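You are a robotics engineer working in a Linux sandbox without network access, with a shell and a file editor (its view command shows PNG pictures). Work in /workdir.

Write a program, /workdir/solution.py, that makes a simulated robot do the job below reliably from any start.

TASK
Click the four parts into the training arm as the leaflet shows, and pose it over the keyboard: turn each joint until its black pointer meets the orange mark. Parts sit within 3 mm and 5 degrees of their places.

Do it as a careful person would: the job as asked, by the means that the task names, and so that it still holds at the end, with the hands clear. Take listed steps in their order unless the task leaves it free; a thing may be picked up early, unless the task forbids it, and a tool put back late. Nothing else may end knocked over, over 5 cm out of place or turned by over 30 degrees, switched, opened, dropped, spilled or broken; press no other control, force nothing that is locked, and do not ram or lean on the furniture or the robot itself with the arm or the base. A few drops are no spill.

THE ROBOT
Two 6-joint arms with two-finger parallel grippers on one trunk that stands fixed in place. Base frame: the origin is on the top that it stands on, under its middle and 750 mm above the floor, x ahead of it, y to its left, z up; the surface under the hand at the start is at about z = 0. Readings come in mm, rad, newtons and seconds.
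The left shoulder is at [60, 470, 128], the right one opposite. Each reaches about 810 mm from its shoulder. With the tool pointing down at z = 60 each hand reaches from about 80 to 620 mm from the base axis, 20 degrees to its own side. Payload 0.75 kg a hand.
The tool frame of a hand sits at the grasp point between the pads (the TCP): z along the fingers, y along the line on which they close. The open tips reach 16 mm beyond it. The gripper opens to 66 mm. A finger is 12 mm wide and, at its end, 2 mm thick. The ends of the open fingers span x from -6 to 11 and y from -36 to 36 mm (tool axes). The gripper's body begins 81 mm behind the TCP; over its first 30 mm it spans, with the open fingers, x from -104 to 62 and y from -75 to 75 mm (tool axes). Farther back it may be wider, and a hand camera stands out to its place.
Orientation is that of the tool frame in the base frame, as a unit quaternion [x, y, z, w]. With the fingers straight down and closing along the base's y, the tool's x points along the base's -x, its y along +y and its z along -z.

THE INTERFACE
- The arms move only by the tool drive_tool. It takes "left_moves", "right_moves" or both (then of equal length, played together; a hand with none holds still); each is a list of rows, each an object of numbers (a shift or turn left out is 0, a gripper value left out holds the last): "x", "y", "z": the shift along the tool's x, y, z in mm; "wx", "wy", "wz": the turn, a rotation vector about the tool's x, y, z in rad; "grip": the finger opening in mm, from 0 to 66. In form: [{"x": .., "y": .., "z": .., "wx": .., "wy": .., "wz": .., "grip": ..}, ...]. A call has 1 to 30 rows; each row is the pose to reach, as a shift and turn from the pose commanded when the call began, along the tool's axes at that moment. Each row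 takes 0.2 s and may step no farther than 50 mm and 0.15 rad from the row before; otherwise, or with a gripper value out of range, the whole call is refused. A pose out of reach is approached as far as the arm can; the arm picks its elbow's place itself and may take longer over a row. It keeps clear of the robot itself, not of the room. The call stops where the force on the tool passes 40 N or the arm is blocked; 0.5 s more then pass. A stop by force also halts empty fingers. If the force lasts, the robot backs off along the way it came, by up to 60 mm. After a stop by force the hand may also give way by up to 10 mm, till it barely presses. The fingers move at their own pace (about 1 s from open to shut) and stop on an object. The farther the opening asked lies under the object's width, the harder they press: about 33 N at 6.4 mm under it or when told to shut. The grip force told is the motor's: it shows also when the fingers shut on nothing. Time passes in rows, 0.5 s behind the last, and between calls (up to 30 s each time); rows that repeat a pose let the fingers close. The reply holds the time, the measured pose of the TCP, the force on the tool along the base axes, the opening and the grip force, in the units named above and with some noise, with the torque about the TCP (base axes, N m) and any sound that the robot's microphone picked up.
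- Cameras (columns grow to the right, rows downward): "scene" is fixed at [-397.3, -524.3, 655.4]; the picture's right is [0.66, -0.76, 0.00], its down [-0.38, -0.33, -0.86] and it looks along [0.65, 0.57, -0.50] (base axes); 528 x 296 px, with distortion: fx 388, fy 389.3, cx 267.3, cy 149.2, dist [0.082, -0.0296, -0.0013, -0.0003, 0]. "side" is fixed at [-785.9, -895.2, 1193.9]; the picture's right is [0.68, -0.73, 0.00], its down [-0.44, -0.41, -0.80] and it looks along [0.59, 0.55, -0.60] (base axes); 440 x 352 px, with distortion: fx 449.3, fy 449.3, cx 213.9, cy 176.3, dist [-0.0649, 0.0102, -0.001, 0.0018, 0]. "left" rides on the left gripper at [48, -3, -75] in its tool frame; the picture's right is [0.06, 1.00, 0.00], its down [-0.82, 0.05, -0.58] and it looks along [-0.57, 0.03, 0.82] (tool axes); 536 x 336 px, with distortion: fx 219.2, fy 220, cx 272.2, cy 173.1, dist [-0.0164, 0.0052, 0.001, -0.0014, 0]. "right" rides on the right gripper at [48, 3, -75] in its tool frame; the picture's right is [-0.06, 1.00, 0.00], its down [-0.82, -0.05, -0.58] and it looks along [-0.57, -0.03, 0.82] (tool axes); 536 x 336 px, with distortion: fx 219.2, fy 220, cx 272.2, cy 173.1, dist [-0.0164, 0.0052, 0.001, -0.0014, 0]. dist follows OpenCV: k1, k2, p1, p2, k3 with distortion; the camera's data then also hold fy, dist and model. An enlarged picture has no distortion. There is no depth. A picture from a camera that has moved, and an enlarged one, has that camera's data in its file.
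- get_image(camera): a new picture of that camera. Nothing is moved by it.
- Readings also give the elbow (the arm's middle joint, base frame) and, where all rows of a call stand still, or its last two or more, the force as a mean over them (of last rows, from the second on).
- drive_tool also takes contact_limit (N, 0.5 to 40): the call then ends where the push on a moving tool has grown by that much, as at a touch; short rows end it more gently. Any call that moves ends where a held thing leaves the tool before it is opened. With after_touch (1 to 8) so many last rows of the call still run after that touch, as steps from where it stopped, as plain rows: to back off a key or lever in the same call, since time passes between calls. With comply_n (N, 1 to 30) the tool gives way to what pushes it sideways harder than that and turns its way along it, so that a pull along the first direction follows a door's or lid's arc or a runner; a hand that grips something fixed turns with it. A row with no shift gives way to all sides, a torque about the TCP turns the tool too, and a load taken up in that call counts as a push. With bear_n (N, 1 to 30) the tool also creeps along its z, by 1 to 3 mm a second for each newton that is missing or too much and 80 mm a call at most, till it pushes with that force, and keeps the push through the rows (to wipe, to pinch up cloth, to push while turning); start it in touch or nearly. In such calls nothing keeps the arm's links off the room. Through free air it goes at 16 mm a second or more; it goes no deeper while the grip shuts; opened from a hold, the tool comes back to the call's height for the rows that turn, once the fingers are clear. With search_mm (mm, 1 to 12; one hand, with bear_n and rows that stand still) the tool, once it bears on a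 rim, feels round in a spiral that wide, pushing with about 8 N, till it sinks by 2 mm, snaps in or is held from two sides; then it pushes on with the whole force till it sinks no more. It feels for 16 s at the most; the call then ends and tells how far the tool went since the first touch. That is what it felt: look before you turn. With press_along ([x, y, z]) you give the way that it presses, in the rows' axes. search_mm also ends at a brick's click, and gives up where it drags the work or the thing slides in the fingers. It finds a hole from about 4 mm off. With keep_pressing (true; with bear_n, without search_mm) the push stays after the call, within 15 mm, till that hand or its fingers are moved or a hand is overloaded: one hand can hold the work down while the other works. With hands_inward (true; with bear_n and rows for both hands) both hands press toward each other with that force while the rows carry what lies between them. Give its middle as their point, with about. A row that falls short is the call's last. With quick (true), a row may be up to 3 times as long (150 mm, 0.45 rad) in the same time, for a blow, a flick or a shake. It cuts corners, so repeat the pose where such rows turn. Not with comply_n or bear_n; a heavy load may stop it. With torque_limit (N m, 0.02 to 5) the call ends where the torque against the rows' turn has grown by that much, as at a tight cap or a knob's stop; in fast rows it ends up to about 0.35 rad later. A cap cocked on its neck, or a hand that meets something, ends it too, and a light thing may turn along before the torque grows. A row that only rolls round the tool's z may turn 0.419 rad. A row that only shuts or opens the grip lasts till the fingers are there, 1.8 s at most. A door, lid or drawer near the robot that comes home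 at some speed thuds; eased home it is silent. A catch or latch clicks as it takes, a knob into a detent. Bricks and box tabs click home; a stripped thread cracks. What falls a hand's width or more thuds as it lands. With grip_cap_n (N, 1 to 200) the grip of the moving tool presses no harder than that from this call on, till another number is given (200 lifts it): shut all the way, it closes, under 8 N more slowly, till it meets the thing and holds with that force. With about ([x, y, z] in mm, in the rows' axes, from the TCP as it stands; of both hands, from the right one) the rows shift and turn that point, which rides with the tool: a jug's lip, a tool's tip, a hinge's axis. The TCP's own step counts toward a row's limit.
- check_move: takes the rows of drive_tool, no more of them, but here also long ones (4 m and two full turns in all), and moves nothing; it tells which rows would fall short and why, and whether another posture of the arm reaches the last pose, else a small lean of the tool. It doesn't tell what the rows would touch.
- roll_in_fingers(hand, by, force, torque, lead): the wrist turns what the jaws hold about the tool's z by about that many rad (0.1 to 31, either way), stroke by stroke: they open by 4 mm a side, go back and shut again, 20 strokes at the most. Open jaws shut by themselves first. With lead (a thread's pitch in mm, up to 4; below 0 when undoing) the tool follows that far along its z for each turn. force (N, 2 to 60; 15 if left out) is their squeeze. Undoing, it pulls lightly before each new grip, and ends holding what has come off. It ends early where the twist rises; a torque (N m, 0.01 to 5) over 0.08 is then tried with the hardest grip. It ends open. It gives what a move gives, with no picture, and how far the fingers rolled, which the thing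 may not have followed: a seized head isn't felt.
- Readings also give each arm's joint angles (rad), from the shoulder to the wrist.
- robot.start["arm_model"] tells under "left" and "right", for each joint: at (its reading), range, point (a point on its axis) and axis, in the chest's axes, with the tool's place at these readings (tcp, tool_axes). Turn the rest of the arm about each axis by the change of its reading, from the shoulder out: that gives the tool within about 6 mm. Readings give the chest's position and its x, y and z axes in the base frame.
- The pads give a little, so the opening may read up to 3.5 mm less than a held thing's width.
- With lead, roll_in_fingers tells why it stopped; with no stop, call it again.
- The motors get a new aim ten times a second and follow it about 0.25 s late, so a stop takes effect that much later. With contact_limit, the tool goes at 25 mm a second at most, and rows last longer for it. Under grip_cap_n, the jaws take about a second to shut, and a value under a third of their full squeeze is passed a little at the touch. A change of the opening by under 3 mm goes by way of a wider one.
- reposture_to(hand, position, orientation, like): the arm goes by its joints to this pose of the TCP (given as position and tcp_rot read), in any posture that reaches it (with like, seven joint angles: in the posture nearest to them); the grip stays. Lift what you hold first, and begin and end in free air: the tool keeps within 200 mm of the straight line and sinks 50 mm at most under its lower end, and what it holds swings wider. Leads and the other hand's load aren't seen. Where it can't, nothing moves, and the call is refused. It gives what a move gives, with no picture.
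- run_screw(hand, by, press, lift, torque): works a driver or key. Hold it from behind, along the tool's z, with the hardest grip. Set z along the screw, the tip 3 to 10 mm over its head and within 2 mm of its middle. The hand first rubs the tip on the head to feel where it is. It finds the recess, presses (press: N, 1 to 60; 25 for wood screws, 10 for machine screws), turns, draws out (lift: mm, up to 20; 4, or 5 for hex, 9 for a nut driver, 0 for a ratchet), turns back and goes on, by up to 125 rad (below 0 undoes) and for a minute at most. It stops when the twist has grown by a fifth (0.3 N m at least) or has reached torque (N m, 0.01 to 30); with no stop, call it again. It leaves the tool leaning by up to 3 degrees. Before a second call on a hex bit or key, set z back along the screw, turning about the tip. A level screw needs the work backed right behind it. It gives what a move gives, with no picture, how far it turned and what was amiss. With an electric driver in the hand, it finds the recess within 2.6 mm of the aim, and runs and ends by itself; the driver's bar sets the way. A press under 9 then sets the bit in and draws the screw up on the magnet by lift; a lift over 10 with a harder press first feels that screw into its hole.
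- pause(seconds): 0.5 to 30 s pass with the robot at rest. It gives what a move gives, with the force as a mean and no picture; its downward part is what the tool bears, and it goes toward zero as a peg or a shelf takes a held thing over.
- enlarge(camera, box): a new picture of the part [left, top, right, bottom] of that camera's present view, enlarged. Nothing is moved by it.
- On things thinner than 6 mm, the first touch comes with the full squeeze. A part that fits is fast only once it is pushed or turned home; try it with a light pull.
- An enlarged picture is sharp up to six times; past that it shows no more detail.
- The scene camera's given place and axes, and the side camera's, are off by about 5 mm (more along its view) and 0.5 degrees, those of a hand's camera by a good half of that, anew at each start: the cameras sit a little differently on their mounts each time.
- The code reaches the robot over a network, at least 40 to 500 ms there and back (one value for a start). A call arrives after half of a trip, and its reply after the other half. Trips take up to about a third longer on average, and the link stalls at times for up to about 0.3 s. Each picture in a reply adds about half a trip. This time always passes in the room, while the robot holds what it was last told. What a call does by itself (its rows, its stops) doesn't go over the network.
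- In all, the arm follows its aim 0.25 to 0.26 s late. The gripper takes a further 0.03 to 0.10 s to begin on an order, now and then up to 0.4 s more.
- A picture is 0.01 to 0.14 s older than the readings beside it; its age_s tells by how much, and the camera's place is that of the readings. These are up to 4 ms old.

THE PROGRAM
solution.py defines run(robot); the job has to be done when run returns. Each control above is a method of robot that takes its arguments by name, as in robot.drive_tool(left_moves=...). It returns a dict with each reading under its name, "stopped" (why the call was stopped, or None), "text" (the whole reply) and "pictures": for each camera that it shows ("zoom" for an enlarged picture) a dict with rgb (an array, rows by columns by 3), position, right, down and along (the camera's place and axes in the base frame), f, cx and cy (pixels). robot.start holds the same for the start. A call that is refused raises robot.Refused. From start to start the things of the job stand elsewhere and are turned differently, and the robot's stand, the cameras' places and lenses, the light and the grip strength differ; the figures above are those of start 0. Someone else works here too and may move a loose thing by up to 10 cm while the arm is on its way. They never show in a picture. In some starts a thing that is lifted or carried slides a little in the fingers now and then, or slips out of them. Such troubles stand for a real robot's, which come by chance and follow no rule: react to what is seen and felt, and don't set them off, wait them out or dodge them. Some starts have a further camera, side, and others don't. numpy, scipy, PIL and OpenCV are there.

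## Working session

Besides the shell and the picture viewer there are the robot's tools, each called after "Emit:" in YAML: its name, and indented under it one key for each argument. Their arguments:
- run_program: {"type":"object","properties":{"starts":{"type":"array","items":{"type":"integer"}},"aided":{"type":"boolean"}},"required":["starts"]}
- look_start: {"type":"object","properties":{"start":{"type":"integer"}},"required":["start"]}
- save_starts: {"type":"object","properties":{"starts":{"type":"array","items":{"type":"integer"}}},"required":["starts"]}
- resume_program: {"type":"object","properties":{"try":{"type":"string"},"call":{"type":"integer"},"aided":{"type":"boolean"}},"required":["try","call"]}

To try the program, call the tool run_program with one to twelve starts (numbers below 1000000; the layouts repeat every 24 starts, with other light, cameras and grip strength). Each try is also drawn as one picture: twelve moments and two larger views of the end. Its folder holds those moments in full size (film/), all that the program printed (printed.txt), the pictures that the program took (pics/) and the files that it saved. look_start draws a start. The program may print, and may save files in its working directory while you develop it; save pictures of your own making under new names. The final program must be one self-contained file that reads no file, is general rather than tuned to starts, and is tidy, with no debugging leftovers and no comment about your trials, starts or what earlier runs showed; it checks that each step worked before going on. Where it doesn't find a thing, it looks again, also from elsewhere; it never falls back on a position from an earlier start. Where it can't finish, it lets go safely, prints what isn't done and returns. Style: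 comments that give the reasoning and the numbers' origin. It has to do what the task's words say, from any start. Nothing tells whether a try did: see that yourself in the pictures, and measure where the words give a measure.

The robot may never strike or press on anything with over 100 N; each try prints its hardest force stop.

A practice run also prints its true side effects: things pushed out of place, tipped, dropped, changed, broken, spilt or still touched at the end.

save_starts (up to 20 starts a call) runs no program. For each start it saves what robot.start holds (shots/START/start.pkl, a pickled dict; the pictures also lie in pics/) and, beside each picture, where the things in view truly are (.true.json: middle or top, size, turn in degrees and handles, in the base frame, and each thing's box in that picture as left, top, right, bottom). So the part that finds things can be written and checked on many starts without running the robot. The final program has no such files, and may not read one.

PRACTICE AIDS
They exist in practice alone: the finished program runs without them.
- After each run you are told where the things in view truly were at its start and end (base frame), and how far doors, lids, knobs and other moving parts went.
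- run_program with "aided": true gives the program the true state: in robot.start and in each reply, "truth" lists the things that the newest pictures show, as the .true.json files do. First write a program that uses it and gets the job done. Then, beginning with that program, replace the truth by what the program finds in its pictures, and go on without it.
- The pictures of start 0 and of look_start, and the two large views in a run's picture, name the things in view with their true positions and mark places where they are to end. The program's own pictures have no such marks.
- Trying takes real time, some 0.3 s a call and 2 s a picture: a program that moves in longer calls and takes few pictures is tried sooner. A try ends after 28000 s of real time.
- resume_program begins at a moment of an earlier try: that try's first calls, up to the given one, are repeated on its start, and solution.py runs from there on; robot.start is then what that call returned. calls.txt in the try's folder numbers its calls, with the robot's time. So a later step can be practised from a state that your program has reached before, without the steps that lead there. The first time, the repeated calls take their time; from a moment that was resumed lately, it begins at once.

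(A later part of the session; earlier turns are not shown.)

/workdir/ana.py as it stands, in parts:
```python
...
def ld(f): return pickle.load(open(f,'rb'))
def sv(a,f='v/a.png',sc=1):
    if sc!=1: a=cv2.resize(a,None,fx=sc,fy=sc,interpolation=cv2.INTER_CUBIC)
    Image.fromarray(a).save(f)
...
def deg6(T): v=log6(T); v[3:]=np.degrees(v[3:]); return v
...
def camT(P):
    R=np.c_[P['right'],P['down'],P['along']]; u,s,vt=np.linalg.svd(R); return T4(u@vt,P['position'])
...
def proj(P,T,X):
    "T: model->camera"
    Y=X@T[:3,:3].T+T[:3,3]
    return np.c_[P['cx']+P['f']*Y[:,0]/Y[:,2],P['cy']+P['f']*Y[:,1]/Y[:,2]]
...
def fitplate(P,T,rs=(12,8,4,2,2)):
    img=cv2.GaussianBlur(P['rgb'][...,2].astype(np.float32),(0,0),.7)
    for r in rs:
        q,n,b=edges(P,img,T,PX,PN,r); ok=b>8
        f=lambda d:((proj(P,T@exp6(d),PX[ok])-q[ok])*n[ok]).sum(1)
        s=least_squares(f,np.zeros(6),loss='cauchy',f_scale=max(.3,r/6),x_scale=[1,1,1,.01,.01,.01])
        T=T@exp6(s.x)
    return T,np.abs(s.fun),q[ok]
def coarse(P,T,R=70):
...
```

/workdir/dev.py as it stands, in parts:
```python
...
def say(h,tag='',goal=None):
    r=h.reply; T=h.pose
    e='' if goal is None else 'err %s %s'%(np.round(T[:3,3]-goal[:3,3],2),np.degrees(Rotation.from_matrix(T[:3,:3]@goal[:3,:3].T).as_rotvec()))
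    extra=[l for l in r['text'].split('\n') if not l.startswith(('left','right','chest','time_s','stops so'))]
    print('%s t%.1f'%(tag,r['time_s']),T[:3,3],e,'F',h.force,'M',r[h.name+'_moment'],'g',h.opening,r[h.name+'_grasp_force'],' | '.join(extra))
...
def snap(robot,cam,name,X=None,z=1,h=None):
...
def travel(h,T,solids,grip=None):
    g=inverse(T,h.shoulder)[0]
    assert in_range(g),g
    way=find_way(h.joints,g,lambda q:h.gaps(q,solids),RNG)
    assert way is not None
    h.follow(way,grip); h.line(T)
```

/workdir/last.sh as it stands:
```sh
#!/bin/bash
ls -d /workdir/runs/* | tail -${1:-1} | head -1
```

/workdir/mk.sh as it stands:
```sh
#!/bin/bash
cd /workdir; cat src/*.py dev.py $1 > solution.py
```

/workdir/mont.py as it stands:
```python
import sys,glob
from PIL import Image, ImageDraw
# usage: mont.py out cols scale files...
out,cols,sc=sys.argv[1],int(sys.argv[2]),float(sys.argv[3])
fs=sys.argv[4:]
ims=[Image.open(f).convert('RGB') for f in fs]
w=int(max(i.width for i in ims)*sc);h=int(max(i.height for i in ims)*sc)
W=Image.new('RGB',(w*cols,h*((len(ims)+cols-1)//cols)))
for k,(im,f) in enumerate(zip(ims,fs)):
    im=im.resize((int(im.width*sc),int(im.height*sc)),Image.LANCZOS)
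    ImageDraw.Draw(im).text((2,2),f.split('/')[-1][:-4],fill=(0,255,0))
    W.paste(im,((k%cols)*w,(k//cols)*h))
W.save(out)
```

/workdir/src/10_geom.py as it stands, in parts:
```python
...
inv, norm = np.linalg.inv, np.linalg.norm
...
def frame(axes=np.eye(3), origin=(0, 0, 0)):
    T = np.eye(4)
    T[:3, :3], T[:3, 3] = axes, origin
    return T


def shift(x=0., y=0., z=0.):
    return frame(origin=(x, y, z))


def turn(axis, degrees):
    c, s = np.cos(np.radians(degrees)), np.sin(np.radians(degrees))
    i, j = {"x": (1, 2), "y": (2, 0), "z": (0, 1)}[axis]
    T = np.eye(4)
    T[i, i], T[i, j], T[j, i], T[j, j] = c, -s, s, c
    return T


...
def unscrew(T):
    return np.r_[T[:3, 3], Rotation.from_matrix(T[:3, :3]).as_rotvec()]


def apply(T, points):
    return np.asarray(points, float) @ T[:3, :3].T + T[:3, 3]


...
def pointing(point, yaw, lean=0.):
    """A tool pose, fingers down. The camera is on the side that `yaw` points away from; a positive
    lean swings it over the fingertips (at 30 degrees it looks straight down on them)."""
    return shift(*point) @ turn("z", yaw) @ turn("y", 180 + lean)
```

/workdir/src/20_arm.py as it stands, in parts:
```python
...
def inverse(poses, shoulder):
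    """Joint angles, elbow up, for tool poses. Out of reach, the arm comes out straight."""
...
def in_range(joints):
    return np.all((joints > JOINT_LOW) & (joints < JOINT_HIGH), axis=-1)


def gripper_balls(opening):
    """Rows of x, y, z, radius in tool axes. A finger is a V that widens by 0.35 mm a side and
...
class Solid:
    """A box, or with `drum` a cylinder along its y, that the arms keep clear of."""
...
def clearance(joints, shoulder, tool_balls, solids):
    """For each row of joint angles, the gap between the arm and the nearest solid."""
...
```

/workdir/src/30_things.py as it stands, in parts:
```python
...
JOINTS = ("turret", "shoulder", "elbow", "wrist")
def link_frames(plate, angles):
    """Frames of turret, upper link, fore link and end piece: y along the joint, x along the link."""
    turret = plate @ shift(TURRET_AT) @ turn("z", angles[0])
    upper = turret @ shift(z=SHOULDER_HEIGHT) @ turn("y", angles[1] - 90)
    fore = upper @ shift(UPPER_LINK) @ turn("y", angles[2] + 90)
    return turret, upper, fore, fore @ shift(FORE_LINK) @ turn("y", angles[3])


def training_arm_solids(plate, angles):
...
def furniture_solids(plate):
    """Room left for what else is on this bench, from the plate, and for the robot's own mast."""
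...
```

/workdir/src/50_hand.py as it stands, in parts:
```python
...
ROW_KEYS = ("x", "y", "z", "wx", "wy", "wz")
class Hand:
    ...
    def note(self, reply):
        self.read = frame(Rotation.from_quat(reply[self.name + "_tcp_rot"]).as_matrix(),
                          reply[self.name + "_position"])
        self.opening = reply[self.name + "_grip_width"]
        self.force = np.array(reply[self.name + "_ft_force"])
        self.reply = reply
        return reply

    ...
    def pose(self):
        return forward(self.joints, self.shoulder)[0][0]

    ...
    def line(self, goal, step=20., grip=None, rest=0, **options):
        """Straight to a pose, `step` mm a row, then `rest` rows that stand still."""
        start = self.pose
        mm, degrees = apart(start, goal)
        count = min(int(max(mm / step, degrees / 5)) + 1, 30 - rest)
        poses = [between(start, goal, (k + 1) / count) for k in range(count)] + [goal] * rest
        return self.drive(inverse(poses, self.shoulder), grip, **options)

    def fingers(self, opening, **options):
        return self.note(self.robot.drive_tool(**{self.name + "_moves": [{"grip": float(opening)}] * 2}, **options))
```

Emit:
resume_program:
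  try: "012_start0"
  call: 32
  aided: true

```text
start 0: the program ran to its end; ended at 72 s after 12 calls; force stops 0; side effects: arm battery is still touched; picture: runs/015_start0/film.png
truly, at the start (base frame, mm): battery pack middle [152.0, -51.0, 18.0], turned -7.0 degrees; radio receiver middle [282.0, 144.0, 25.0], turned 177.0 degrees; signal lamp middle [366.0, 90.0, 16.0], turned 40.0 degrees; stylus middle [307.0, 53.0, 63.0], turned 2.0 degrees; usb stick middle [372.0, -192.0, 154.0], turned -177.0 degrees; training arm elbow middle [192.0, 274.0, 166.0], turned to 45.0 degrees (shut -75.0, open 45.0); training arm wrist middle [192.0, 348.0, 145.0], turned to -45.0 degrees (shut -75.0, open 75.0); training arm shoulder middle [192.0, 210.0, 196.0], turned to 0.0 degrees (shut -30.0, open 75.0); left mouse button middle [322.0, -44.0, 23.0], slid to -0.0 (shut 0.0, open 1.0); scroll wheel middle [325.0, -59.0, 22.0], turned to -0.0 degrees (shut 0.0, open 360.0); right mouse button middle [318.0, -73.0, 23.0], slid to -0.0 (shut 0.0, open 1.0); disc tray middle [451.0, -214.0, 262.0], slid to 0.0 (shut 0.0, open 130.0); mouse middle [295.0, -55.0, 18.0], turned -98.0 degrees; keypad point key middle [469.0, 21.0, 20.0], slid to -0.0 (shut 0.0, open 4.0); keypad enter key middle [479.0, 2.0, 21.0], slid to -0.0 (shut 0.0, open 4.0); keypad zero key middle [468.0, 49.0, 20.0], slid to -0.0 (shut 0.0, open 4.0)
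truly, at the end (base frame, mm): battery pack middle [120.0, 250.0, 62.0], turned 90.0 degrees; radio receiver middle [282.0, 144.0, 25.0], turned 177.0 degrees; signal lamp middle [366.0, 90.0, 16.0], turned 40.0 degrees; stylus middle [307.0, 53.0, 63.0], turned 2.0 degrees; training arm turret middle [192.0, 210.0, 68.0], turned to 90.0 degrees (shut -45.0, open 135.0); training arm middle [170.0, 210.0, 13.0], turned -90.0 degrees; training arm elbow middle [192.0, 274.0, 166.0], turned to 45.0 degrees (shut -75.0, open 45.0); training arm wrist middle [192.0, 348.0, 145.0], turned to -44.9 degrees (shut -75.0, open 75.0); training arm shoulder middle [192.0, 211.0, 196.0], turned to 0.1 degrees (shut -30.0, open 75.0); arm kit rack middle [207.0, 50.0, 40.0], turned 2.0 degrees; training arm leaflet middle [265.0, -285.0, 115.0], turned -90.0 degrees; eject button middle [388.0, -222.0, 255.0], slid to -0.0 (shut 0.0, open 1.0); usb stick middle [330.0, -441.0, 8.0], turned -22.0 degrees; disc tray middle [451.0, -214.0, 262.0], slid to 0.0 (shut 0.0, open 130.0); blank disc middle [275.0, -550.0, 10.0], turned -90.0 degrees; disc holder middle [275.0, -550.0, 10.0], turned -90.0 degrees
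truly, parts that move: training arm elbow turns from -75 (shut) to 45 (open) degrees: 45 at the start, 45 to 45 on the way, 45 at the end; training arm wrist turns from -75 (shut) to 75 (open) degrees: -45 at the start, -45 to -44.9 on the way, -44.9 at the end; training arm shoulder turns from -30 (shut) to 75 (open) degrees: 0 at the start, 0 to 0.1 on the way, 0.1 at the end; left mouse button slides from 0 (shut) to 1 (open) mm: -0 at the start, -0 to -0 on the way, -0 at the end; scroll wheel turns from 0 (shut) to 360 (open) degrees: -0 at the start, -0 to -0 on the way, -0 at the end; right mouse button slides from 0 (shut) to 1 (open) mm: -0 at the start, -0 to -0 on the way, -0 at the end; disc tray slides from 0 (shut) to 130 (open) mm: 0 at the start, 0 to 0 on the way, 0 at the end; keypad point key slides from 0 (shut) to 4 (open) mm: -0 at the start, -0 to -0 on the way, -0 at the end
```

```bash
cd /workdir && d=$(./last.sh); grep . $d/printed.txt; python3 mont.py v/a.png 3 1 $d/b?.png
```

```text
start t47.8 [114.5 247.4  64. ]  F [-0.7  1.3 -1.5] M [-0.02, -0.03, 0.01] g 49.2 32.6 
moved t48.8 [111.4 246.5  64.6]  F [ 1.5  1.3 -2.1] M [0.01, 0.05, -0.08] g 49.2 33.4 
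    TRUE pack [120.0, 246.0, 51.0] [90.0, 0];
search t63.4 [110.6 246.9  46. ]  F [-0.1  1.2  2.7] M [0.24, 0.17, -0.01] g 49.2 32.5 the left tool went since the first touch: [-0.1, 5.9, -11.3] | heard: snap | stopped in row 3 (left hand): it sank and bears again, or is held from two sides; the commanded pose is now the measured one
time_s: 63.4
left_position: [108.5, 240.0, 48.8]
left_tcp_rot: [0.974, -0.006, 0.226, 0.022]
left_ft_force: [-0.1, 1.2, 2.7]
left_mean force: [0.5, 0.23, 7.66]
left_moment: [0.24, 0.17, -0.01]
left_grip_width: 49.2
left_grasp_force: 32.5
left_joint angles: [1.747, -0.175, 0.0, 2.501, -0.578, 0.939, -1.031]
left_elbow: [57.8, 465.0, 432.3]
right_position: [168.7, -401.4, 298.7]
right_tcp_rot: [-0.002, 1.0, 0.0, -0.002]
right_ft_force: [-0.6, 0.0, -0.1]
right_mean force: [-0.07, -0.06, -0.01]
right_moment: [0.0, 0.02, 0.02]
right_grip_width: 66.2
right_grasp_force: 0.0
right_joint angles: [0.559, -0.716, 0.0, 1.929, 0.003, 1.932, 0.557]
right_elbow: [-68.6, -553.0, 395.4]
left joints allow a turn about the tool's z of: [1.92, -4.014]
the left tool went since the first touch: [-0.1, 5.9, -11.3]
chest position: [-0.0, 0.2, 127.7]
chest axes: [[1.0, 0.0, 0.0], [0.0, 1.0, 0.0], [0.0, 0.0, 1.0]]
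heard: snap
stopped in row 3 (left hand): it sank and bears again, or is held from two sides; the commanded pose is now the measured one
    TRUE pack [120.0, 246.0, 33.0] [90.0, 1];
bear t66.3 [110.8 246.2  44.6]  F [-4.4  7.6 20.5] M [0.45, -0.1, 0.11] g 49.1 32.9 
    TRUE pack [120.0, 246.0, 32.0] [90.0, 0];
pause t68.7 [110.8 246.2  44.6]  F [-3.9  7.7 19.2] M [0.52, -0.12, 0.12] g 49.1 32.9 
pull t69.7 [111.3 248.1  56.5]  F [ 0.3 -1.  -1.6] M [0.0, 0.04, 0.05] g 49.1 33.1 heard: pop
    TRUE pack [120.0, 249.0, 44.0] [91.0, 1];
pull t71.3 [111.4 249.9  74.4]  F [ 0.2 -0.1 -3. ] M [-0.03, 0.02, 0.0] g 49.1 33.0 
    TRUE pack [120.0, 250.0, 62.0] [90.0, 1];
```

```bash
cd /workdir && ls runs/008_start3 runs/007_start0 runs/006_start0 runs/005_start0 | tr '\n' ' '; python3 mont.py v/a.png 3 1 runs/008_start3/s?.png runs/008_start12/s?.png runs/008_start16/s?.png
```

```text
runs/005_start0: calls.txt film film.png full.png p0.png p1.png p2.png p3.png p4.png p5.png p6.png p7.png pics printed.txt solution.py  runs/006_start0: a0.pkl a0.png a1.pkl a1.png a1z.pkl a1z.png a2.pkl a2.png a2z.pkl a2z.png calls.txt film film.png full.pkl full.png grip0.pkl grip0.png grip1.pkl grip1.png grip2.pkl grip2.png leaf0.pkl leaf0.png leaf1.pkl leaf1.png leaf2.pkl leaf2.png pics printed.txt solution.py  runs/007_start0: calls.txt film film.png pics printed.txt s0.pkl s0.png s1.pkl s1.png s2.pkl s2.png solution.py w00.pkl w00.png w01.pkl w01.png w02.pkl w02.png w03.pkl w03.png w04.pkl w04.png w05.pkl w05.png w06.pkl w06.png w07.pkl w07.png w08.pkl w08.png w09.pkl w09.png w10.pkl w10.png w11.pkl w11.png w12.pkl w12.png w13.pkl w13.png w14.pkl w14.png w15.pkl w15.png w16.pkl w16.png z00.pkl z00.png z01.pkl z01.png z02.pkl z02.png z03.pkl z03.png z04.pkl z04.png z05.pkl z05.png z06.pkl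 z06.png z07.pkl z07.png z08.pkl z08.png z09.pkl z09.png z10.pkl z10.png z11.pkl z11.png z12.pkl z12.png z13.pkl z13.png z14.pkl z14.png z15.pkl z15.png z16.pkl z16.png  runs/008_start3: calls.txt film film.png pics printed.txt s0.pkl s0.png s1.pkl s1.png s2.pkl s2.png s3.pkl s3.png solution.py z00.pkl z00.png z01.pkl z01.png z02.pkl z02.png z03.pkl z03.png z04.pkl z04.png z05.pkl z05.png z06.pkl z06.png z07.pkl z07.png z08.pkl z08.png z09.pkl z09.png z10.pkl z10.png z11.pkl z11.png z12.pkl z12.png z13.pkl z13.png z14.pkl z14.png z15.pkl z15.png z16.pkl z16.png z17.pkl z17.png 
```

View /workdir/v/a.png

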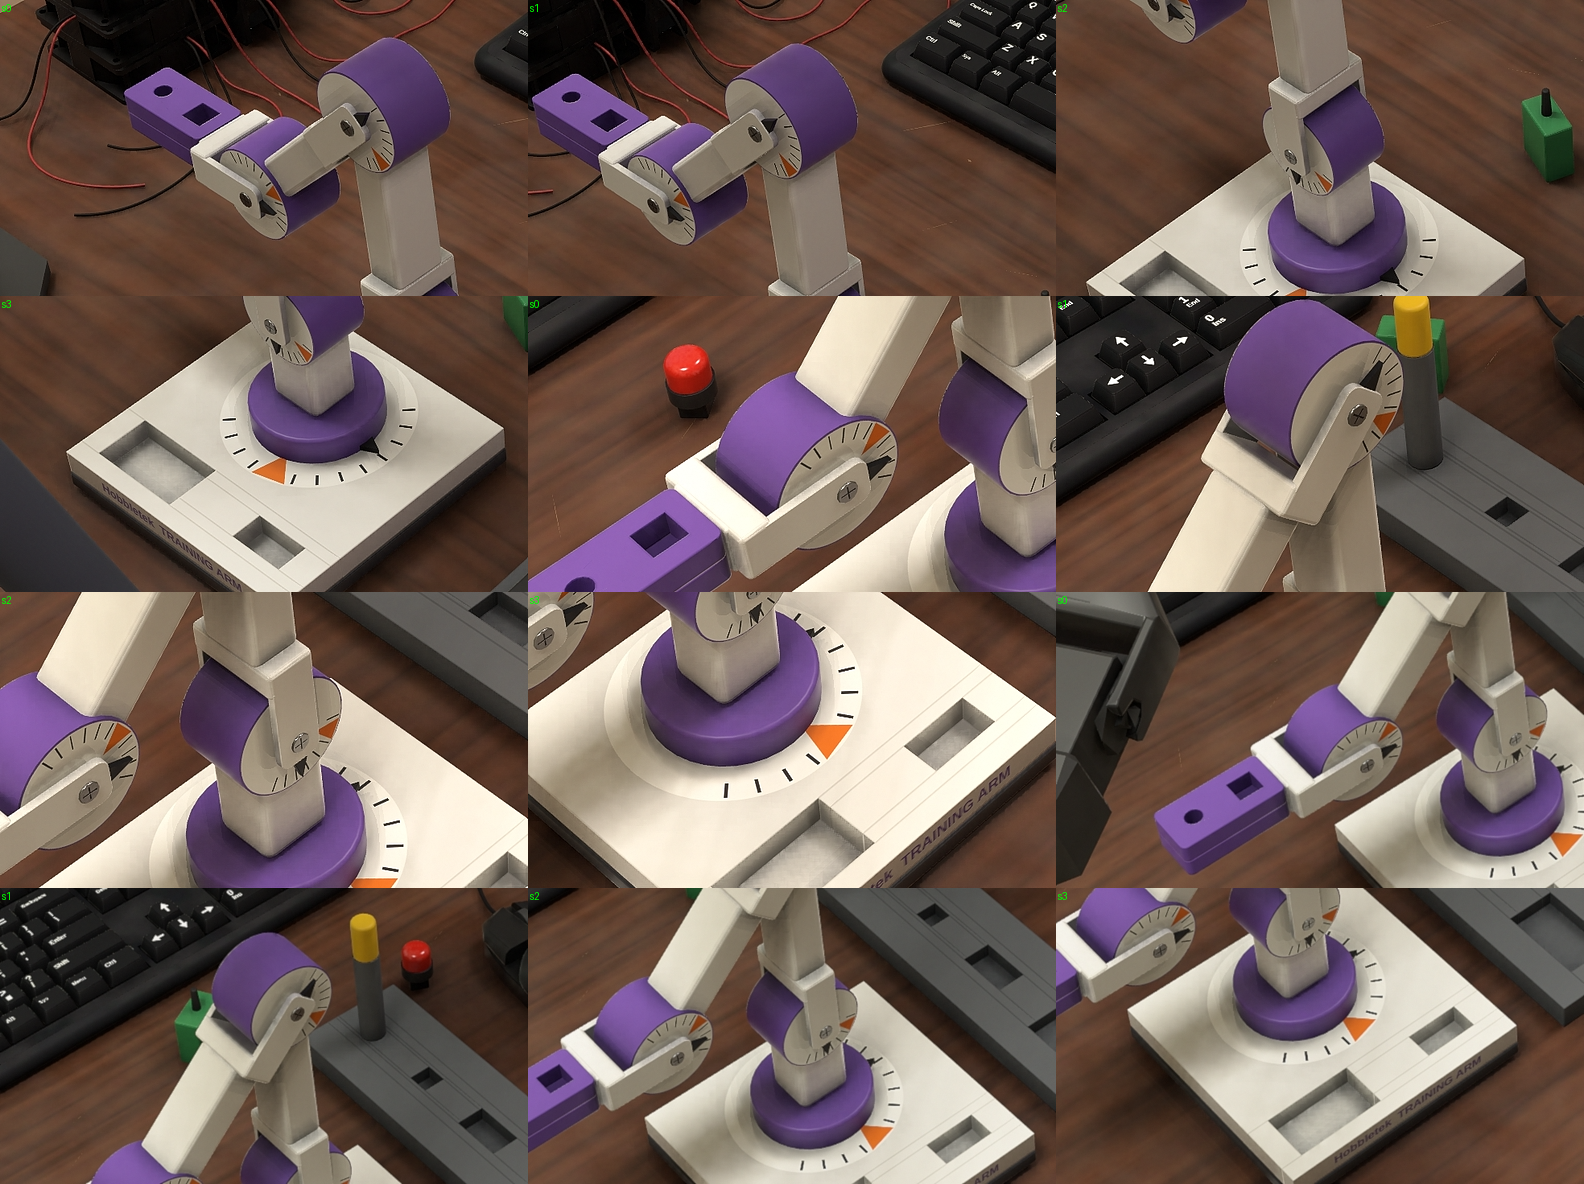

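```bash
cd /workdir && cat > a4.py <<'EOF'
from ana import *
exec(open('src/10_geom.py').read()+open('src/20_arm.py').read()+open('src/30_things.py').read())
out=[]
for run,y0 in (('008_start3',160),('008_start12',210),('008_start16',210)):
    import json
    n=run.split('start')[1]
    t=[t for f in glob.glob('shots/%s/pics/*.true.json'%n) for t in json.load(open(f)) if 'elbow' in t['name']][0]
    y0=t['pivot'][1]
    W=shift(170,y0,0)
    P=ld('runs/%s/s3.pkl'%run); C=camT(P)
    T=coarse(P,inv(C)@W); T,res,_=fitplate(P,T); corr=W@inv(T)@inv(C); print(y0,np.median(res),deg6(inv(W)@corr@W))
    F=link_frames(W,[90,0,45,-45]); row=[]
    for k,f in ((1,'s2'),(2,'s1'),(3,'s0')):
        P=ld('runs/%s/%s.pkl'%(run,f)); C=corr@camT(P)
        g=np.mgrid[-45:45:.2,-45:45:.2]; X=np.c_[g[1].ravel(),np.full(g[0].size,17.),-g[0].ravel()]
        Fk=F[0].copy(); Fk[:3,3]=F[k][:3,3]
        u=proj(P,inv(C)@Fk,X).astype(np.float32).reshape(450,450,2)
        im=cv2.remap(P['rgb'],u[...,0],u[...,1],cv2.INTER_CUBIC)
        cv2.circle(im,(225,225),2,(0,255,0),-1)
        for a in np.radians(np.arange(0,360,15)): cv2.line(im,(int(225+150*np.cos(a)),int(225+150*np.sin(a))),(int(225+170*np.cos(a)),int(225+170*np.sin(a))),(0,255,0),1)
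        cv2.circle(im,(225,225),125,(0,255,0),1)
        row.append(im)
    out.append(np.hstack(row))
sv(np.vstack(out))
EOF
python3 a4.py
```

```text
Traceback (most recent call last):
  File "/workdir/a4.py", line 7, in <module>
    t=[t for f in glob.glob('shots/%s/pics/*.true.json'%n) for t in json.load(open(f)) if 'elbow' in t['name']][0]
                                                                                                     ~^^^^^^^^
TypeError: string indices must be integers, not 'str'
```

View /workdir/v/a.png

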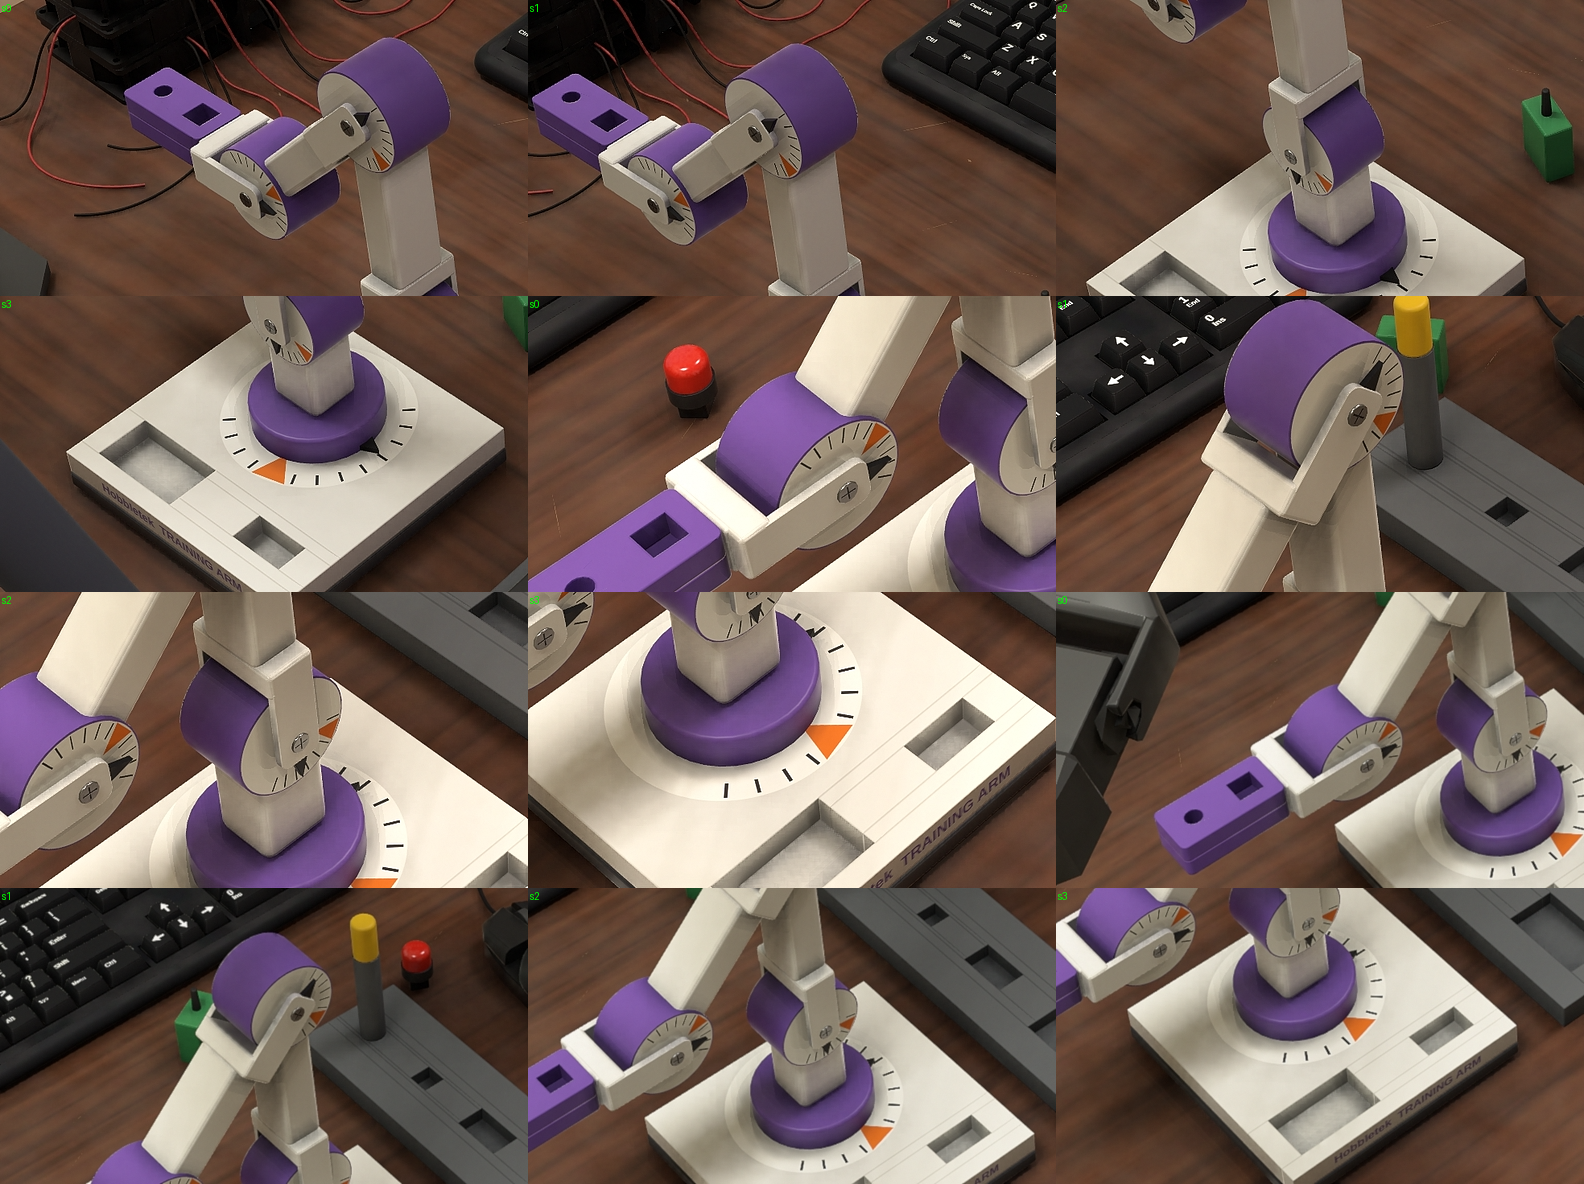

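```bash
cd /workdir && sed -i "s/for t in json.load(open(f)) if/for t in json.load(open(f))['things'] if/" a4.py && python3 a4.py
```

```text
160.0 0.09546674261462144 [-8.86 -6.11 12.01  0.22  0.04  0.13]
210.0 0.11215008053978848 [-6.24  5.16  4.51  0.02  0.44  0.52]
210.0 0.10372315192901535 [-8.06 14.31  6.14  0.41  0.32  0.25]
```

View /workdir/v/a.png

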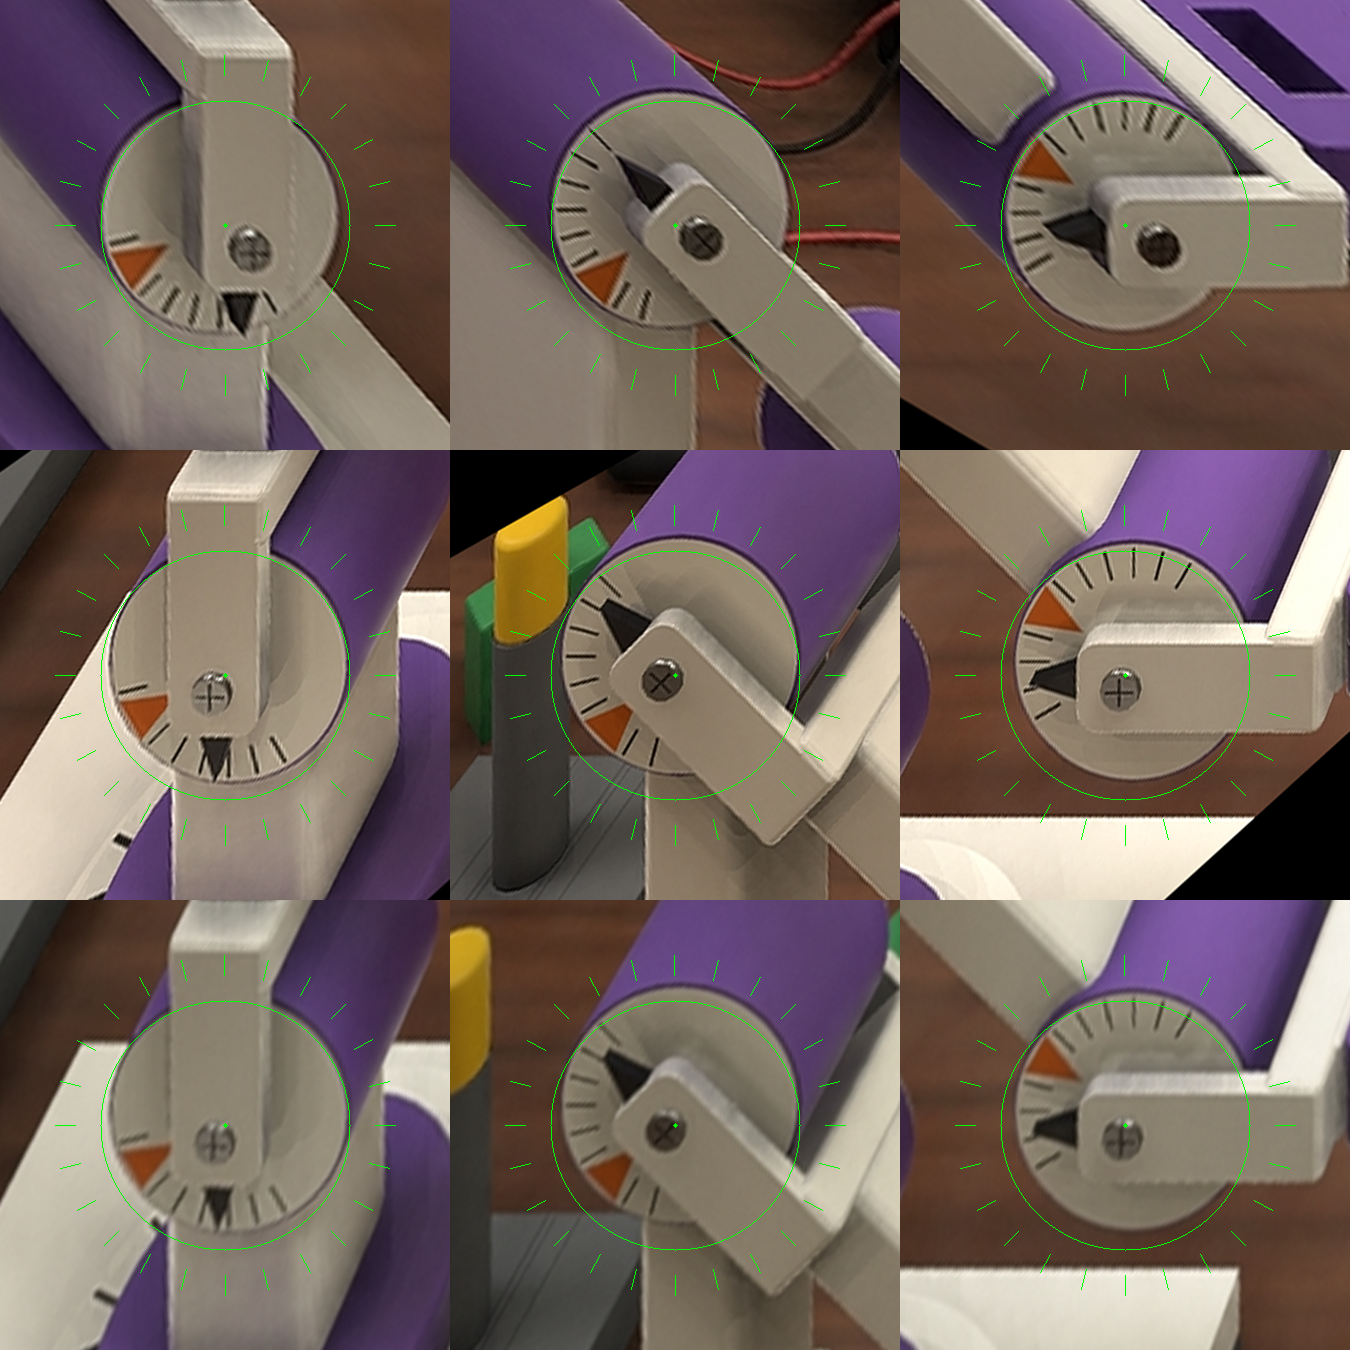

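```bash
cd /workdir && python3 mont.py v/a.png 3 1 runs/006_start0/leaf?.png runs/005_start0/p?.png; ls runs/002_start1 runs/004_start1 v
```

```text
runs/002_start1:
pics

runs/004_start1:
arm.png
calls.txt
film
film.png
leaf_a.png
leaf_all.png
leaf_b.png
leaf_c.png
leaf_d.png
mon.png
pics
printed.txt
solution.py

v:
a.png
f00.png
f01.png
f02.png
f03.png
f04.png
f05.png
f06.png
f07.png
f08.png
f09.png
f10.png
f11.png
s0.png
s1.png
s2.png
s3.png
```

View /workdir/v/a.png

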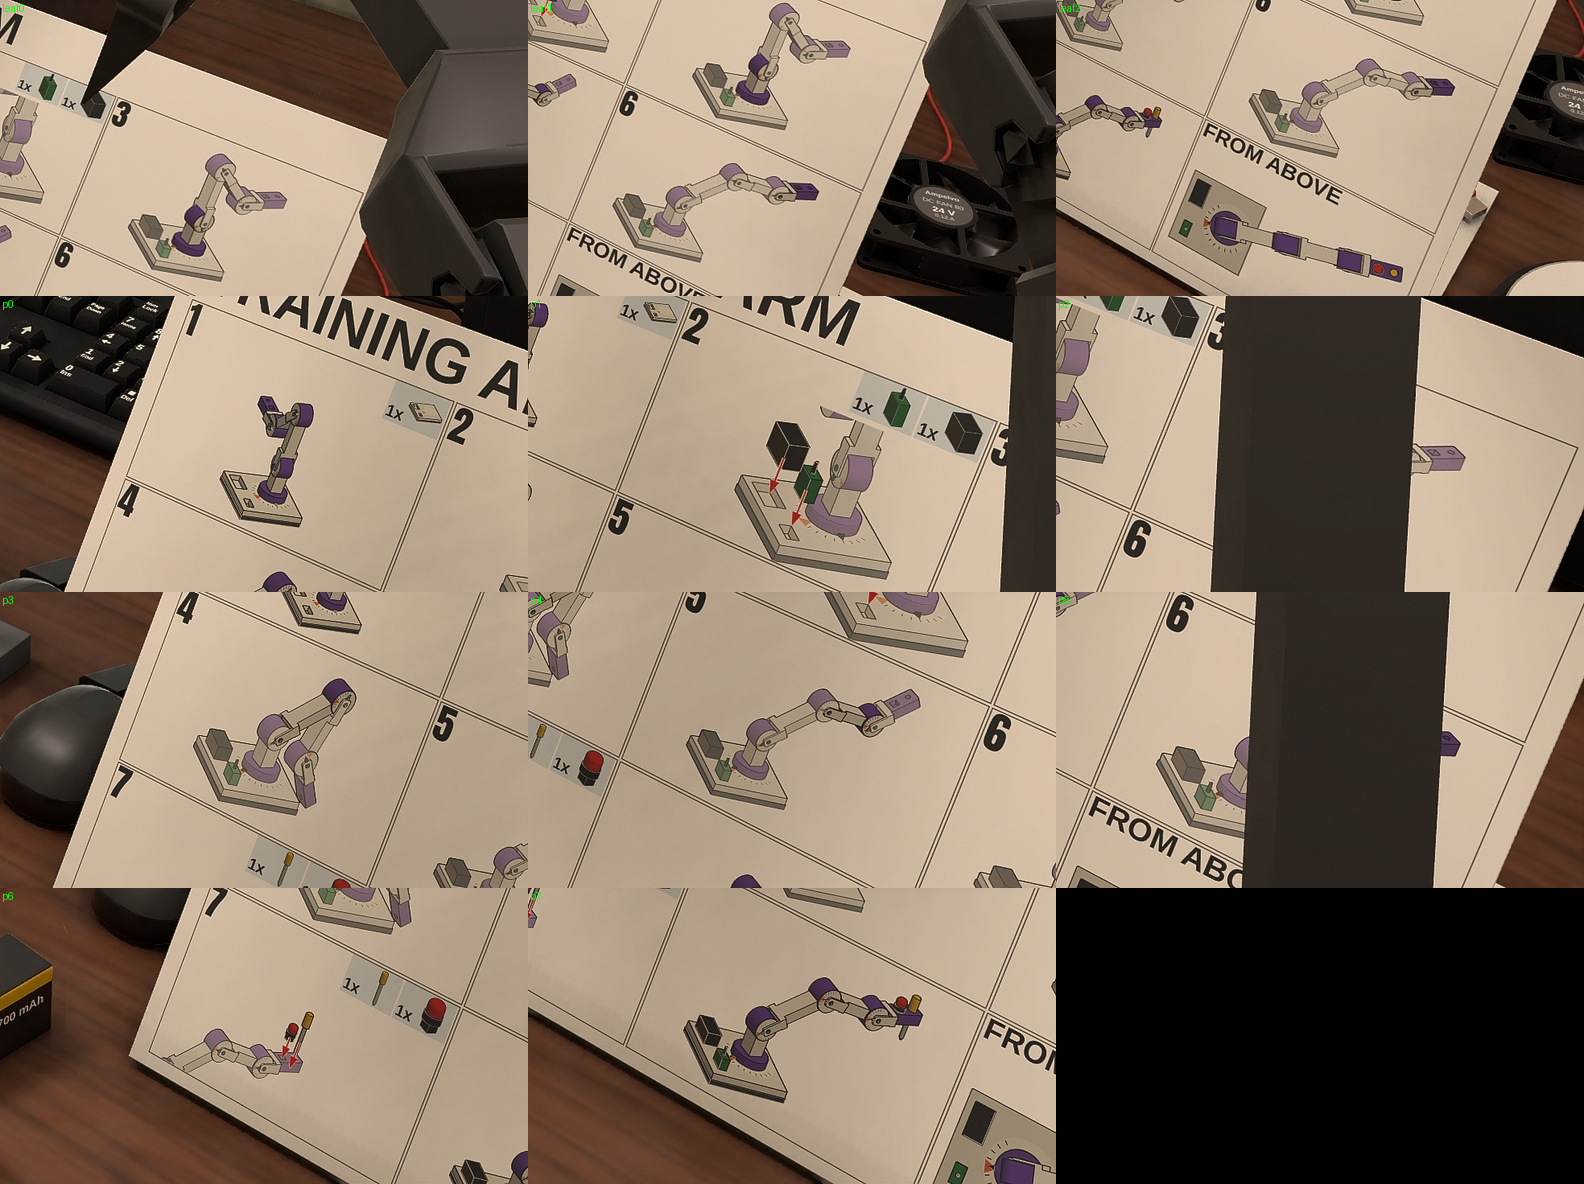

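```bash
cd /workdir && cat > a5.py <<'EOF'
import numpy as np
exec(open('src/10_geom.py').read()+open('src/20_arm.py').read()+open('src/30_things.py').read())
np.set_printoptions(precision=1,suppress=True,linewidth=200)
S=np.array([60,470,128.])
def test(W,A,B,link,at,lean0,flip,follow,deep=0):
    "grip point `at` along link; lean (deg, about the joint axis, + = tool body tilts outward) at start; follow share of link pitch"
    worst=1e9; ok=True
    F0=link_frames(W,A)
    pitch=lambda a:[0,a[1],a[1]+a[2],a[1]+a[2]+a[3]][link]
    for s in np.linspace(0,1,7):
        a=np.array(A)+s*(np.array(B)-A); F=link_frames(W,a)
        T=frame(F[0][:3,:3],apply(F[link],[at,0,0]))@turn('y',180+lean0+follow*(pitch(a)-pitch(A)))@turn('z',180*flip)@shift(z=deep)
        q=inverse(T,S)
        if not in_range(q)[0]: return None
        b=gripper_balls(66)
        worst=min(worst,clearance(q,S,b,training_arm_solids(W,a)+furniture_solids(W))[0])
    return worst
steps=[('turret by elbow drum',[90,0,45,-45],[15,0,45,-45],1,130),('turret by wrist drum',[90,0,45,-45],[15,0,45,-45],2,120),('turret by end',[90,0,45,-45],[15,0,45,-45],3,75),
 ('elbow pre',[15,0,45,-45],[15,0,0,-45],2,120),('elbow pre end',[15,0,45,-45],[15,0,0,-45],3,75),
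 ('shoulder',[15,0,0,-45],[15,60,0,-45],1,130),('shoulder a',[15,0,45,-45],[15,30,45,-45],1,130),('elbow b',[15,30,45,-45],[15,30,-15,-45],2,120),('shoulder c',[15,30,-15,-45],[15,60,-15,-45],1,130),
 ('elbow',[15,60,0,-45],[15,60,-45,-45],2,120),('wrist',[15,60,-45,-45],[15,60,-45,-15],3,75)]
for name,A,B,link,at in steps:
    print(name)
    for follow in (1,0):
      for flip in (0,1):
        row=[]
        for lean in range(-60,91,15):
            r=[test(shift(170,y0),A,B,link,at,lean,flip,follow) for y0 in (160,210,260)]
            row.append('%3d:'%lean+''.join(' -' if v is None else ('ok' if v>5 else ' x') for v in r))
        print('  fol',follow,'flip',flip,' '.join(row))
EOF
python3 a5.py
```

```text
turret by elbow drum
  fol 1 flip 0 -60: - - - -45: - - - -30:okokok -15:okokok   0:okokok  15:okokok  30:okokok  45:okokok  60:okokok  75: x x -  90: - - -
  fol 1 flip 1 -60: - - - -45: - - - -30:okokok -15:okokok   0:okokok  15:okokok  30:okokok  45:okokok  60:okokok  75:okok -  90: - - -
  fol 0 flip 0 -60: - - - -45: - - - -30:okokok -15:okokok   0:okokok  15:okokok  30:okokok  45:okokok  60:okokok  75: x x -  90: - - -
  fol 0 flip 1 -60: - - - -45: - - - -30:okokok -15:okokok   0:okokok  15:okokok  30:okokok  45:okokok  60:okokok  75:okok -  90: - - -
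turret by wrist drum
  fol 1 flip 0 -60: x x x -45: x x x -30: x x x -15: x x x   0: x x x  15:okokok  30:okokok  45:okokok  60:okokok  75: x x x  90: - - -
  fol 1 flip 1 -60: x x x -45: x x x -30: x x x -15: x x x   0: x x x  15:okokok  30:okokok  45: x x x  60: x x x  75: x x x  90: - - -
  fol 0 flip 0 -60: x x x -45: x x x -30: x x x -15: x x x   0: x x x  15:okokok  30:okokok  45:okokok  60:okokok  75: x x x  90: - - -
  fol 0 flip 1 -60: x x x -45: x x x -30: x x x -15: x x x   0: x x x  15:okokok  30:okokok  45: x x x  60: x x x  75: x x x  90: - - -
turret by end
  fol 1 flip 0 -60: x x x -45: x x x -30: x x x -15:okokok   0:okokok  15:okokok  30:okokok  45:okokok  60: x x x  75: - - -  90: - - -
  fol 1 flip 1 -60: x x x -45: x x x -30: x x x -15: x x x   0:okokok  15:okokok  30:okokok  45:okokok  60:okokok  75: - - -  90: - - -
  fol 0 flip 0 -60: x x x -45: x x x -30: x x x -15:okokok   0:okokok  15:okokok  30:okokok  45:okokok  60: x x x  75: - - -  90: - - -
  fol 0 flip 1 -60: x x x -45: x x x -30: x x x -15: x x x   0:okokok  15:okokok  30:okokok  45:okokok  60:okokok  75: - - -  90: - - -
elbow pre
  fol 1 flip 0 -60: x x x -45: x x x -30: x x x -15: x x x   0: x x x  15:okokok  30:okokok  45:okokok  60:okokok  75: x x x  90: - - -
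  fol 1 flip 1 -60: x x x -45: x x x -30: x x x -15: x x x   0: x x x  15:okokok  30:okokok  45: x x x  60: x x x  75: x x x  90: - - -
  fol 0 flip 0 -60: x x x -45: x x x -30: x x x -15: x x x   0: x x x  15:okokok  30: x x x  45: x x x  60: - - -  75: - - -  90: - - -
  fol 0 flip 1 -60: x x x -45: x x x -30: x x x -15: x x x   0: x x x  15: x x x  30: x x x  45: x x x  60: - - -  75: - - -  90: - - -
elbow pre end
  fol 1 flip 0 -60: x x x -45: x x x -30: x x x -15:okokok   0:okokok  15:okokok  30:okokok  45:okokok  60:okokok  75: - - -  90: - - -
  fol 1 flip 1 -60: x x x -45: x x x -30: x x x -15: x x x   0:okokok  15:okokok  30:okokok  45:okokok  60:okokok  75: - - -  90: - - -
  fol 0 flip 0 -60: x x x -45: x x x -30: x x x -15:okokok   0:okokok  15:okokok  30: - - -  45: - - -  60: - - -  75: - - -  90: - - -
  fol 0 flip 1 -60: x x x -45: x x x -30: x x x -15: x x x   0:okokok  15:okokok  30: - - -  45: - - -  60: - - -  75: - - -  90: - - -
shoulder
  fol 1 flip 0 -60:okokok -45:okokok -30:okokok -15:okokok   0:okokok  15: - - -  30: - - -  45: - - -  60: - - -  75: - - -  90: - - -
  fol 1 flip 1 -60:okokok -45:okokok -30:okokok -15:okokok   0:okokok  15: - - -  30: - - -  45: - - -  60: - - -  75: - - -  90: - - -
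  fol 0 flip 0 -60:okokok -45:okokok -30:okokok -15:okokok   0:okokok  15:okokok  30: x x x  45: x x x  60: x x x  75: - - -  90: - - -
  fol 0 flip 1 -60:okokok -45:okokok -30:okokok -15:okokok   0:okokok  15:okokok  30:okokok  45: x x x  60: x x x  75: - - -  90: - - -
shoulder a
  fol 1 flip 0 -60:okokok -45:okokok -30:okokok -15:okokok   0:okokok  15:okokok  30:okokok  45:ok - -  60: - - -  75: - - -  90: - - -
  fol 1 flip 1 -60:okokok -45:okokok -30:okokok -15:okokok   0:okokok  15:okokok  30:okokok  45:ok - -  60: - - -  75: - - -  90: - - -
  fol 0 flip 0 -60:okokok -45:okokok -30:okokok -15:okokok   0:okokok  15:okokok  30:okokok  45:okokok  60:okokok  75: x - -  90: - - -
  fol 0 flip 1 -60:okokok -45:okokok -30:okokok -15:okokok   0:okokok  15:okokok  30:okokok  45:okokok  60:okokok  75:ok - -  90: - - -
elbow b
  fol 1 flip 0 -60: x x x -45: x x x -30: x x x -15: x x x   0: x x x  15: x x x  30: x x x  45:okokok  60:okokok  75: x x x  90: - - -
  fol 1 flip 1 -60: x x x -45: x x x -30: x x x -15: x x x   0: x x x  15: x x x  30: x x x  45:okokok  60:okokok  75: x x x  90: - - -
  fol 0 flip 0 -60: x x x -45: x x x -30: x x x -15: x x x   0: x x x  15: x x x  30: x x x  45: x x x  60: - - -  75: - - -  90: - - -
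  fol 0 flip 1 -60: x x x -45: x x x -30: x x x -15: x x x   0: x x x  15: x x x  30: x x x  45: x x x  60: - - -  75: - - -  90: - - -
shoulder c
  fol 1 flip 0 -60:okokok -45:okokok -30:okokok -15:okokok   0:okokok  15:okokok  30:okokok  45: - - -  60: - - -  75: - - -  90: - - -
  fol 1 flip 1 -60:okokok -45:okokok -30:okokok -15:okokok   0:okokok  15:okokok  30:okokok  45: - - -  60: - - -  75: - - -  90: - - -
  fol 0 flip 0 -60:okokok -45:okokok -30:okokok -15:okokok   0:okokok  15:okokok  30:okokok  45: x x x  60: x x x  75: - - -  90: - - -
  fol 0 flip 1 -60:okokok -45:okokok -30:okokok -15:okokok   0:okokok  15:okokok  30:okokok  45:okokok  60: x x x  75: - - -  90: - - -
elbow
  fol 1 flip 0 -60: x x x -45: x x x -30: x x x -15: x x x   0: x x x  15: x x x  30:okokok  45:okokok  60: x x x  75: - - -  90: - - -
  fol 1 flip 1 -60: x x x -45: x x x -30: x x x -15: x x x   0: x x x  15: x x x  30:okokok  45:okokok  60: x x x  75: - - -  90: - - -
  fol 0 flip 0 -60: x x x -45: x x x -30: x x x -15: x x x   0: x x x  15: x x x  30: x x x  45: x x x  60: - - -  75: - - -  90: - - -
  fol 0 flip 1 -60: x x x -45: x x x -30: x x x -15: x x x   0: x x x  15: x x x  30: x x x  45: x x x  60: - - -  75: - - -  90: - - -
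wrist
  fol 1 flip 0 -60: x x x -45: x x x -30: x x x -15: x x x   0: x x x  15: - - -  30: - - -  45: - - -  60: - - -  75: - - -  90: - - -
  fol 1 flip 1 -60: x x x -45: x x x -30:okokok -15: x x x   0: x x x  15: - - -  30: - - -  45: - - -  60: - - -  75: - - -  90: - - -
  fol 0 flip 0 -60: x x x -45: x x x -30:okokok -15: x x x   0: x x x  15: x x x  30: - x x  45: - - -  60: - - -  75: - - -  90: - - -
  fol 0 flip 1 -60: x x x -45: x x x -30: x x x -15:okokok   0:okokok  15: x x x  30: - x x  45: - - -  60: - - -  75: - - -  90: - - -
```

```bash
cd /workdir && cat > e6.py <<'EOF'
def angles(r):
    d={t['name'].split()[-1]:t['now'] for t in r.get('truth') or [] if t['name'].startswith('training arm') and 'now' in t}
    return [d.get(k) for k in JOINTS]
def run(robot):
    L,R=Hand(robot,'left'),Hand(robot,'right')
    L.offsets=np.radians([0.38,0.06,0.65,-0.46,0.5,-0.41])
    W=shift(170-.18,210+1.84,0)
    other=furniture_solids(W)+[Solid('rack',shift(207,50),(-125,-35,0),(125,35,20)),Solid('sty',shift(307,53),(-8,-8,0),(8,8,106))]
    a=np.array([90,0,45,-45.])
    travel(R,pointing((170,-400,300),0),training_arm_solids(W,a)+other)
    pitch=lambda a,link:[0,a[1],a[1]+a[2],a[1]+a[2]+a[3]][link]
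    for j,goal,link,at,lean,flip,follow in ((0,15,1,130,-15,0,1),(2,0,2,120,30,0,1),(1,60,1,130,-30,0,1),(2,-45,2,120,35,0,1),(3,-15,3,75,0,1,0)):
        A=a.copy()
        def grip(a):
            F=link_frames(W,a)
            return frame(F[0][:3,:3],apply(F[link],[at,0,0]))@turn('y',180+lean+follow*(pitch(a,link)-pitch(A,link)))@turn('z',180*flip)
        sol=training_arm_solids(W,a)+other
        travel(L,grip(a)@shift(z=-50),sol,grip=66)
        snap(robot,'left','g%d%d'%(j,goal),None,1,L)
        L.line(grip(a)); L.line(grip(a)); L.fingers(0); say(L,'gripped',grip(a))
        print(angles(robot.get_image(camera='scene')))
        n=int(abs(goal-a[j])/5+.5); prev=grip(a)
        for k in range(n+3):
            b=A.copy(); b[j]=A[j]+np.sign(goal-A[j])*5*(k+1)
            T=grip(b)
            r=L.note(robot.drive_tool(left_moves=[dict(zip(ROW_KEYS,map(float,unscrew(inv(prev)@T))))]*2)); prev=T
            t=angles(r); say(L,'%.0f %s'%(b[j],t),T)
            if t[j] is not None and (t[j]-goal)*np.sign(goal-A[j])>-2.5: break
        r=robot.get_image(camera='side'); t1=angles(r); t=angles(robot.get_image(camera='scene'))
        a=np.array([x if x is not None else y if y is not None else z for x,y,z in zip(t,t1,b)],float)
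        # relax
        L.line(L.pose@inv(inv(L.pose)@prev)); say(L,'relax %s'%angles(L.reply))
        L.fingers(66); say(L,'open %s'%angles(L.reply))
        L.line(L.pose@shift(z=-50)); say(L,'away %s'%angles(L.reply))
    snap(robot,'scene','end',apply(W,[200,50,130]),3)
    print('\n'*3000)
EOF
./mk.sh e6.py
```

```text
(no output)
```

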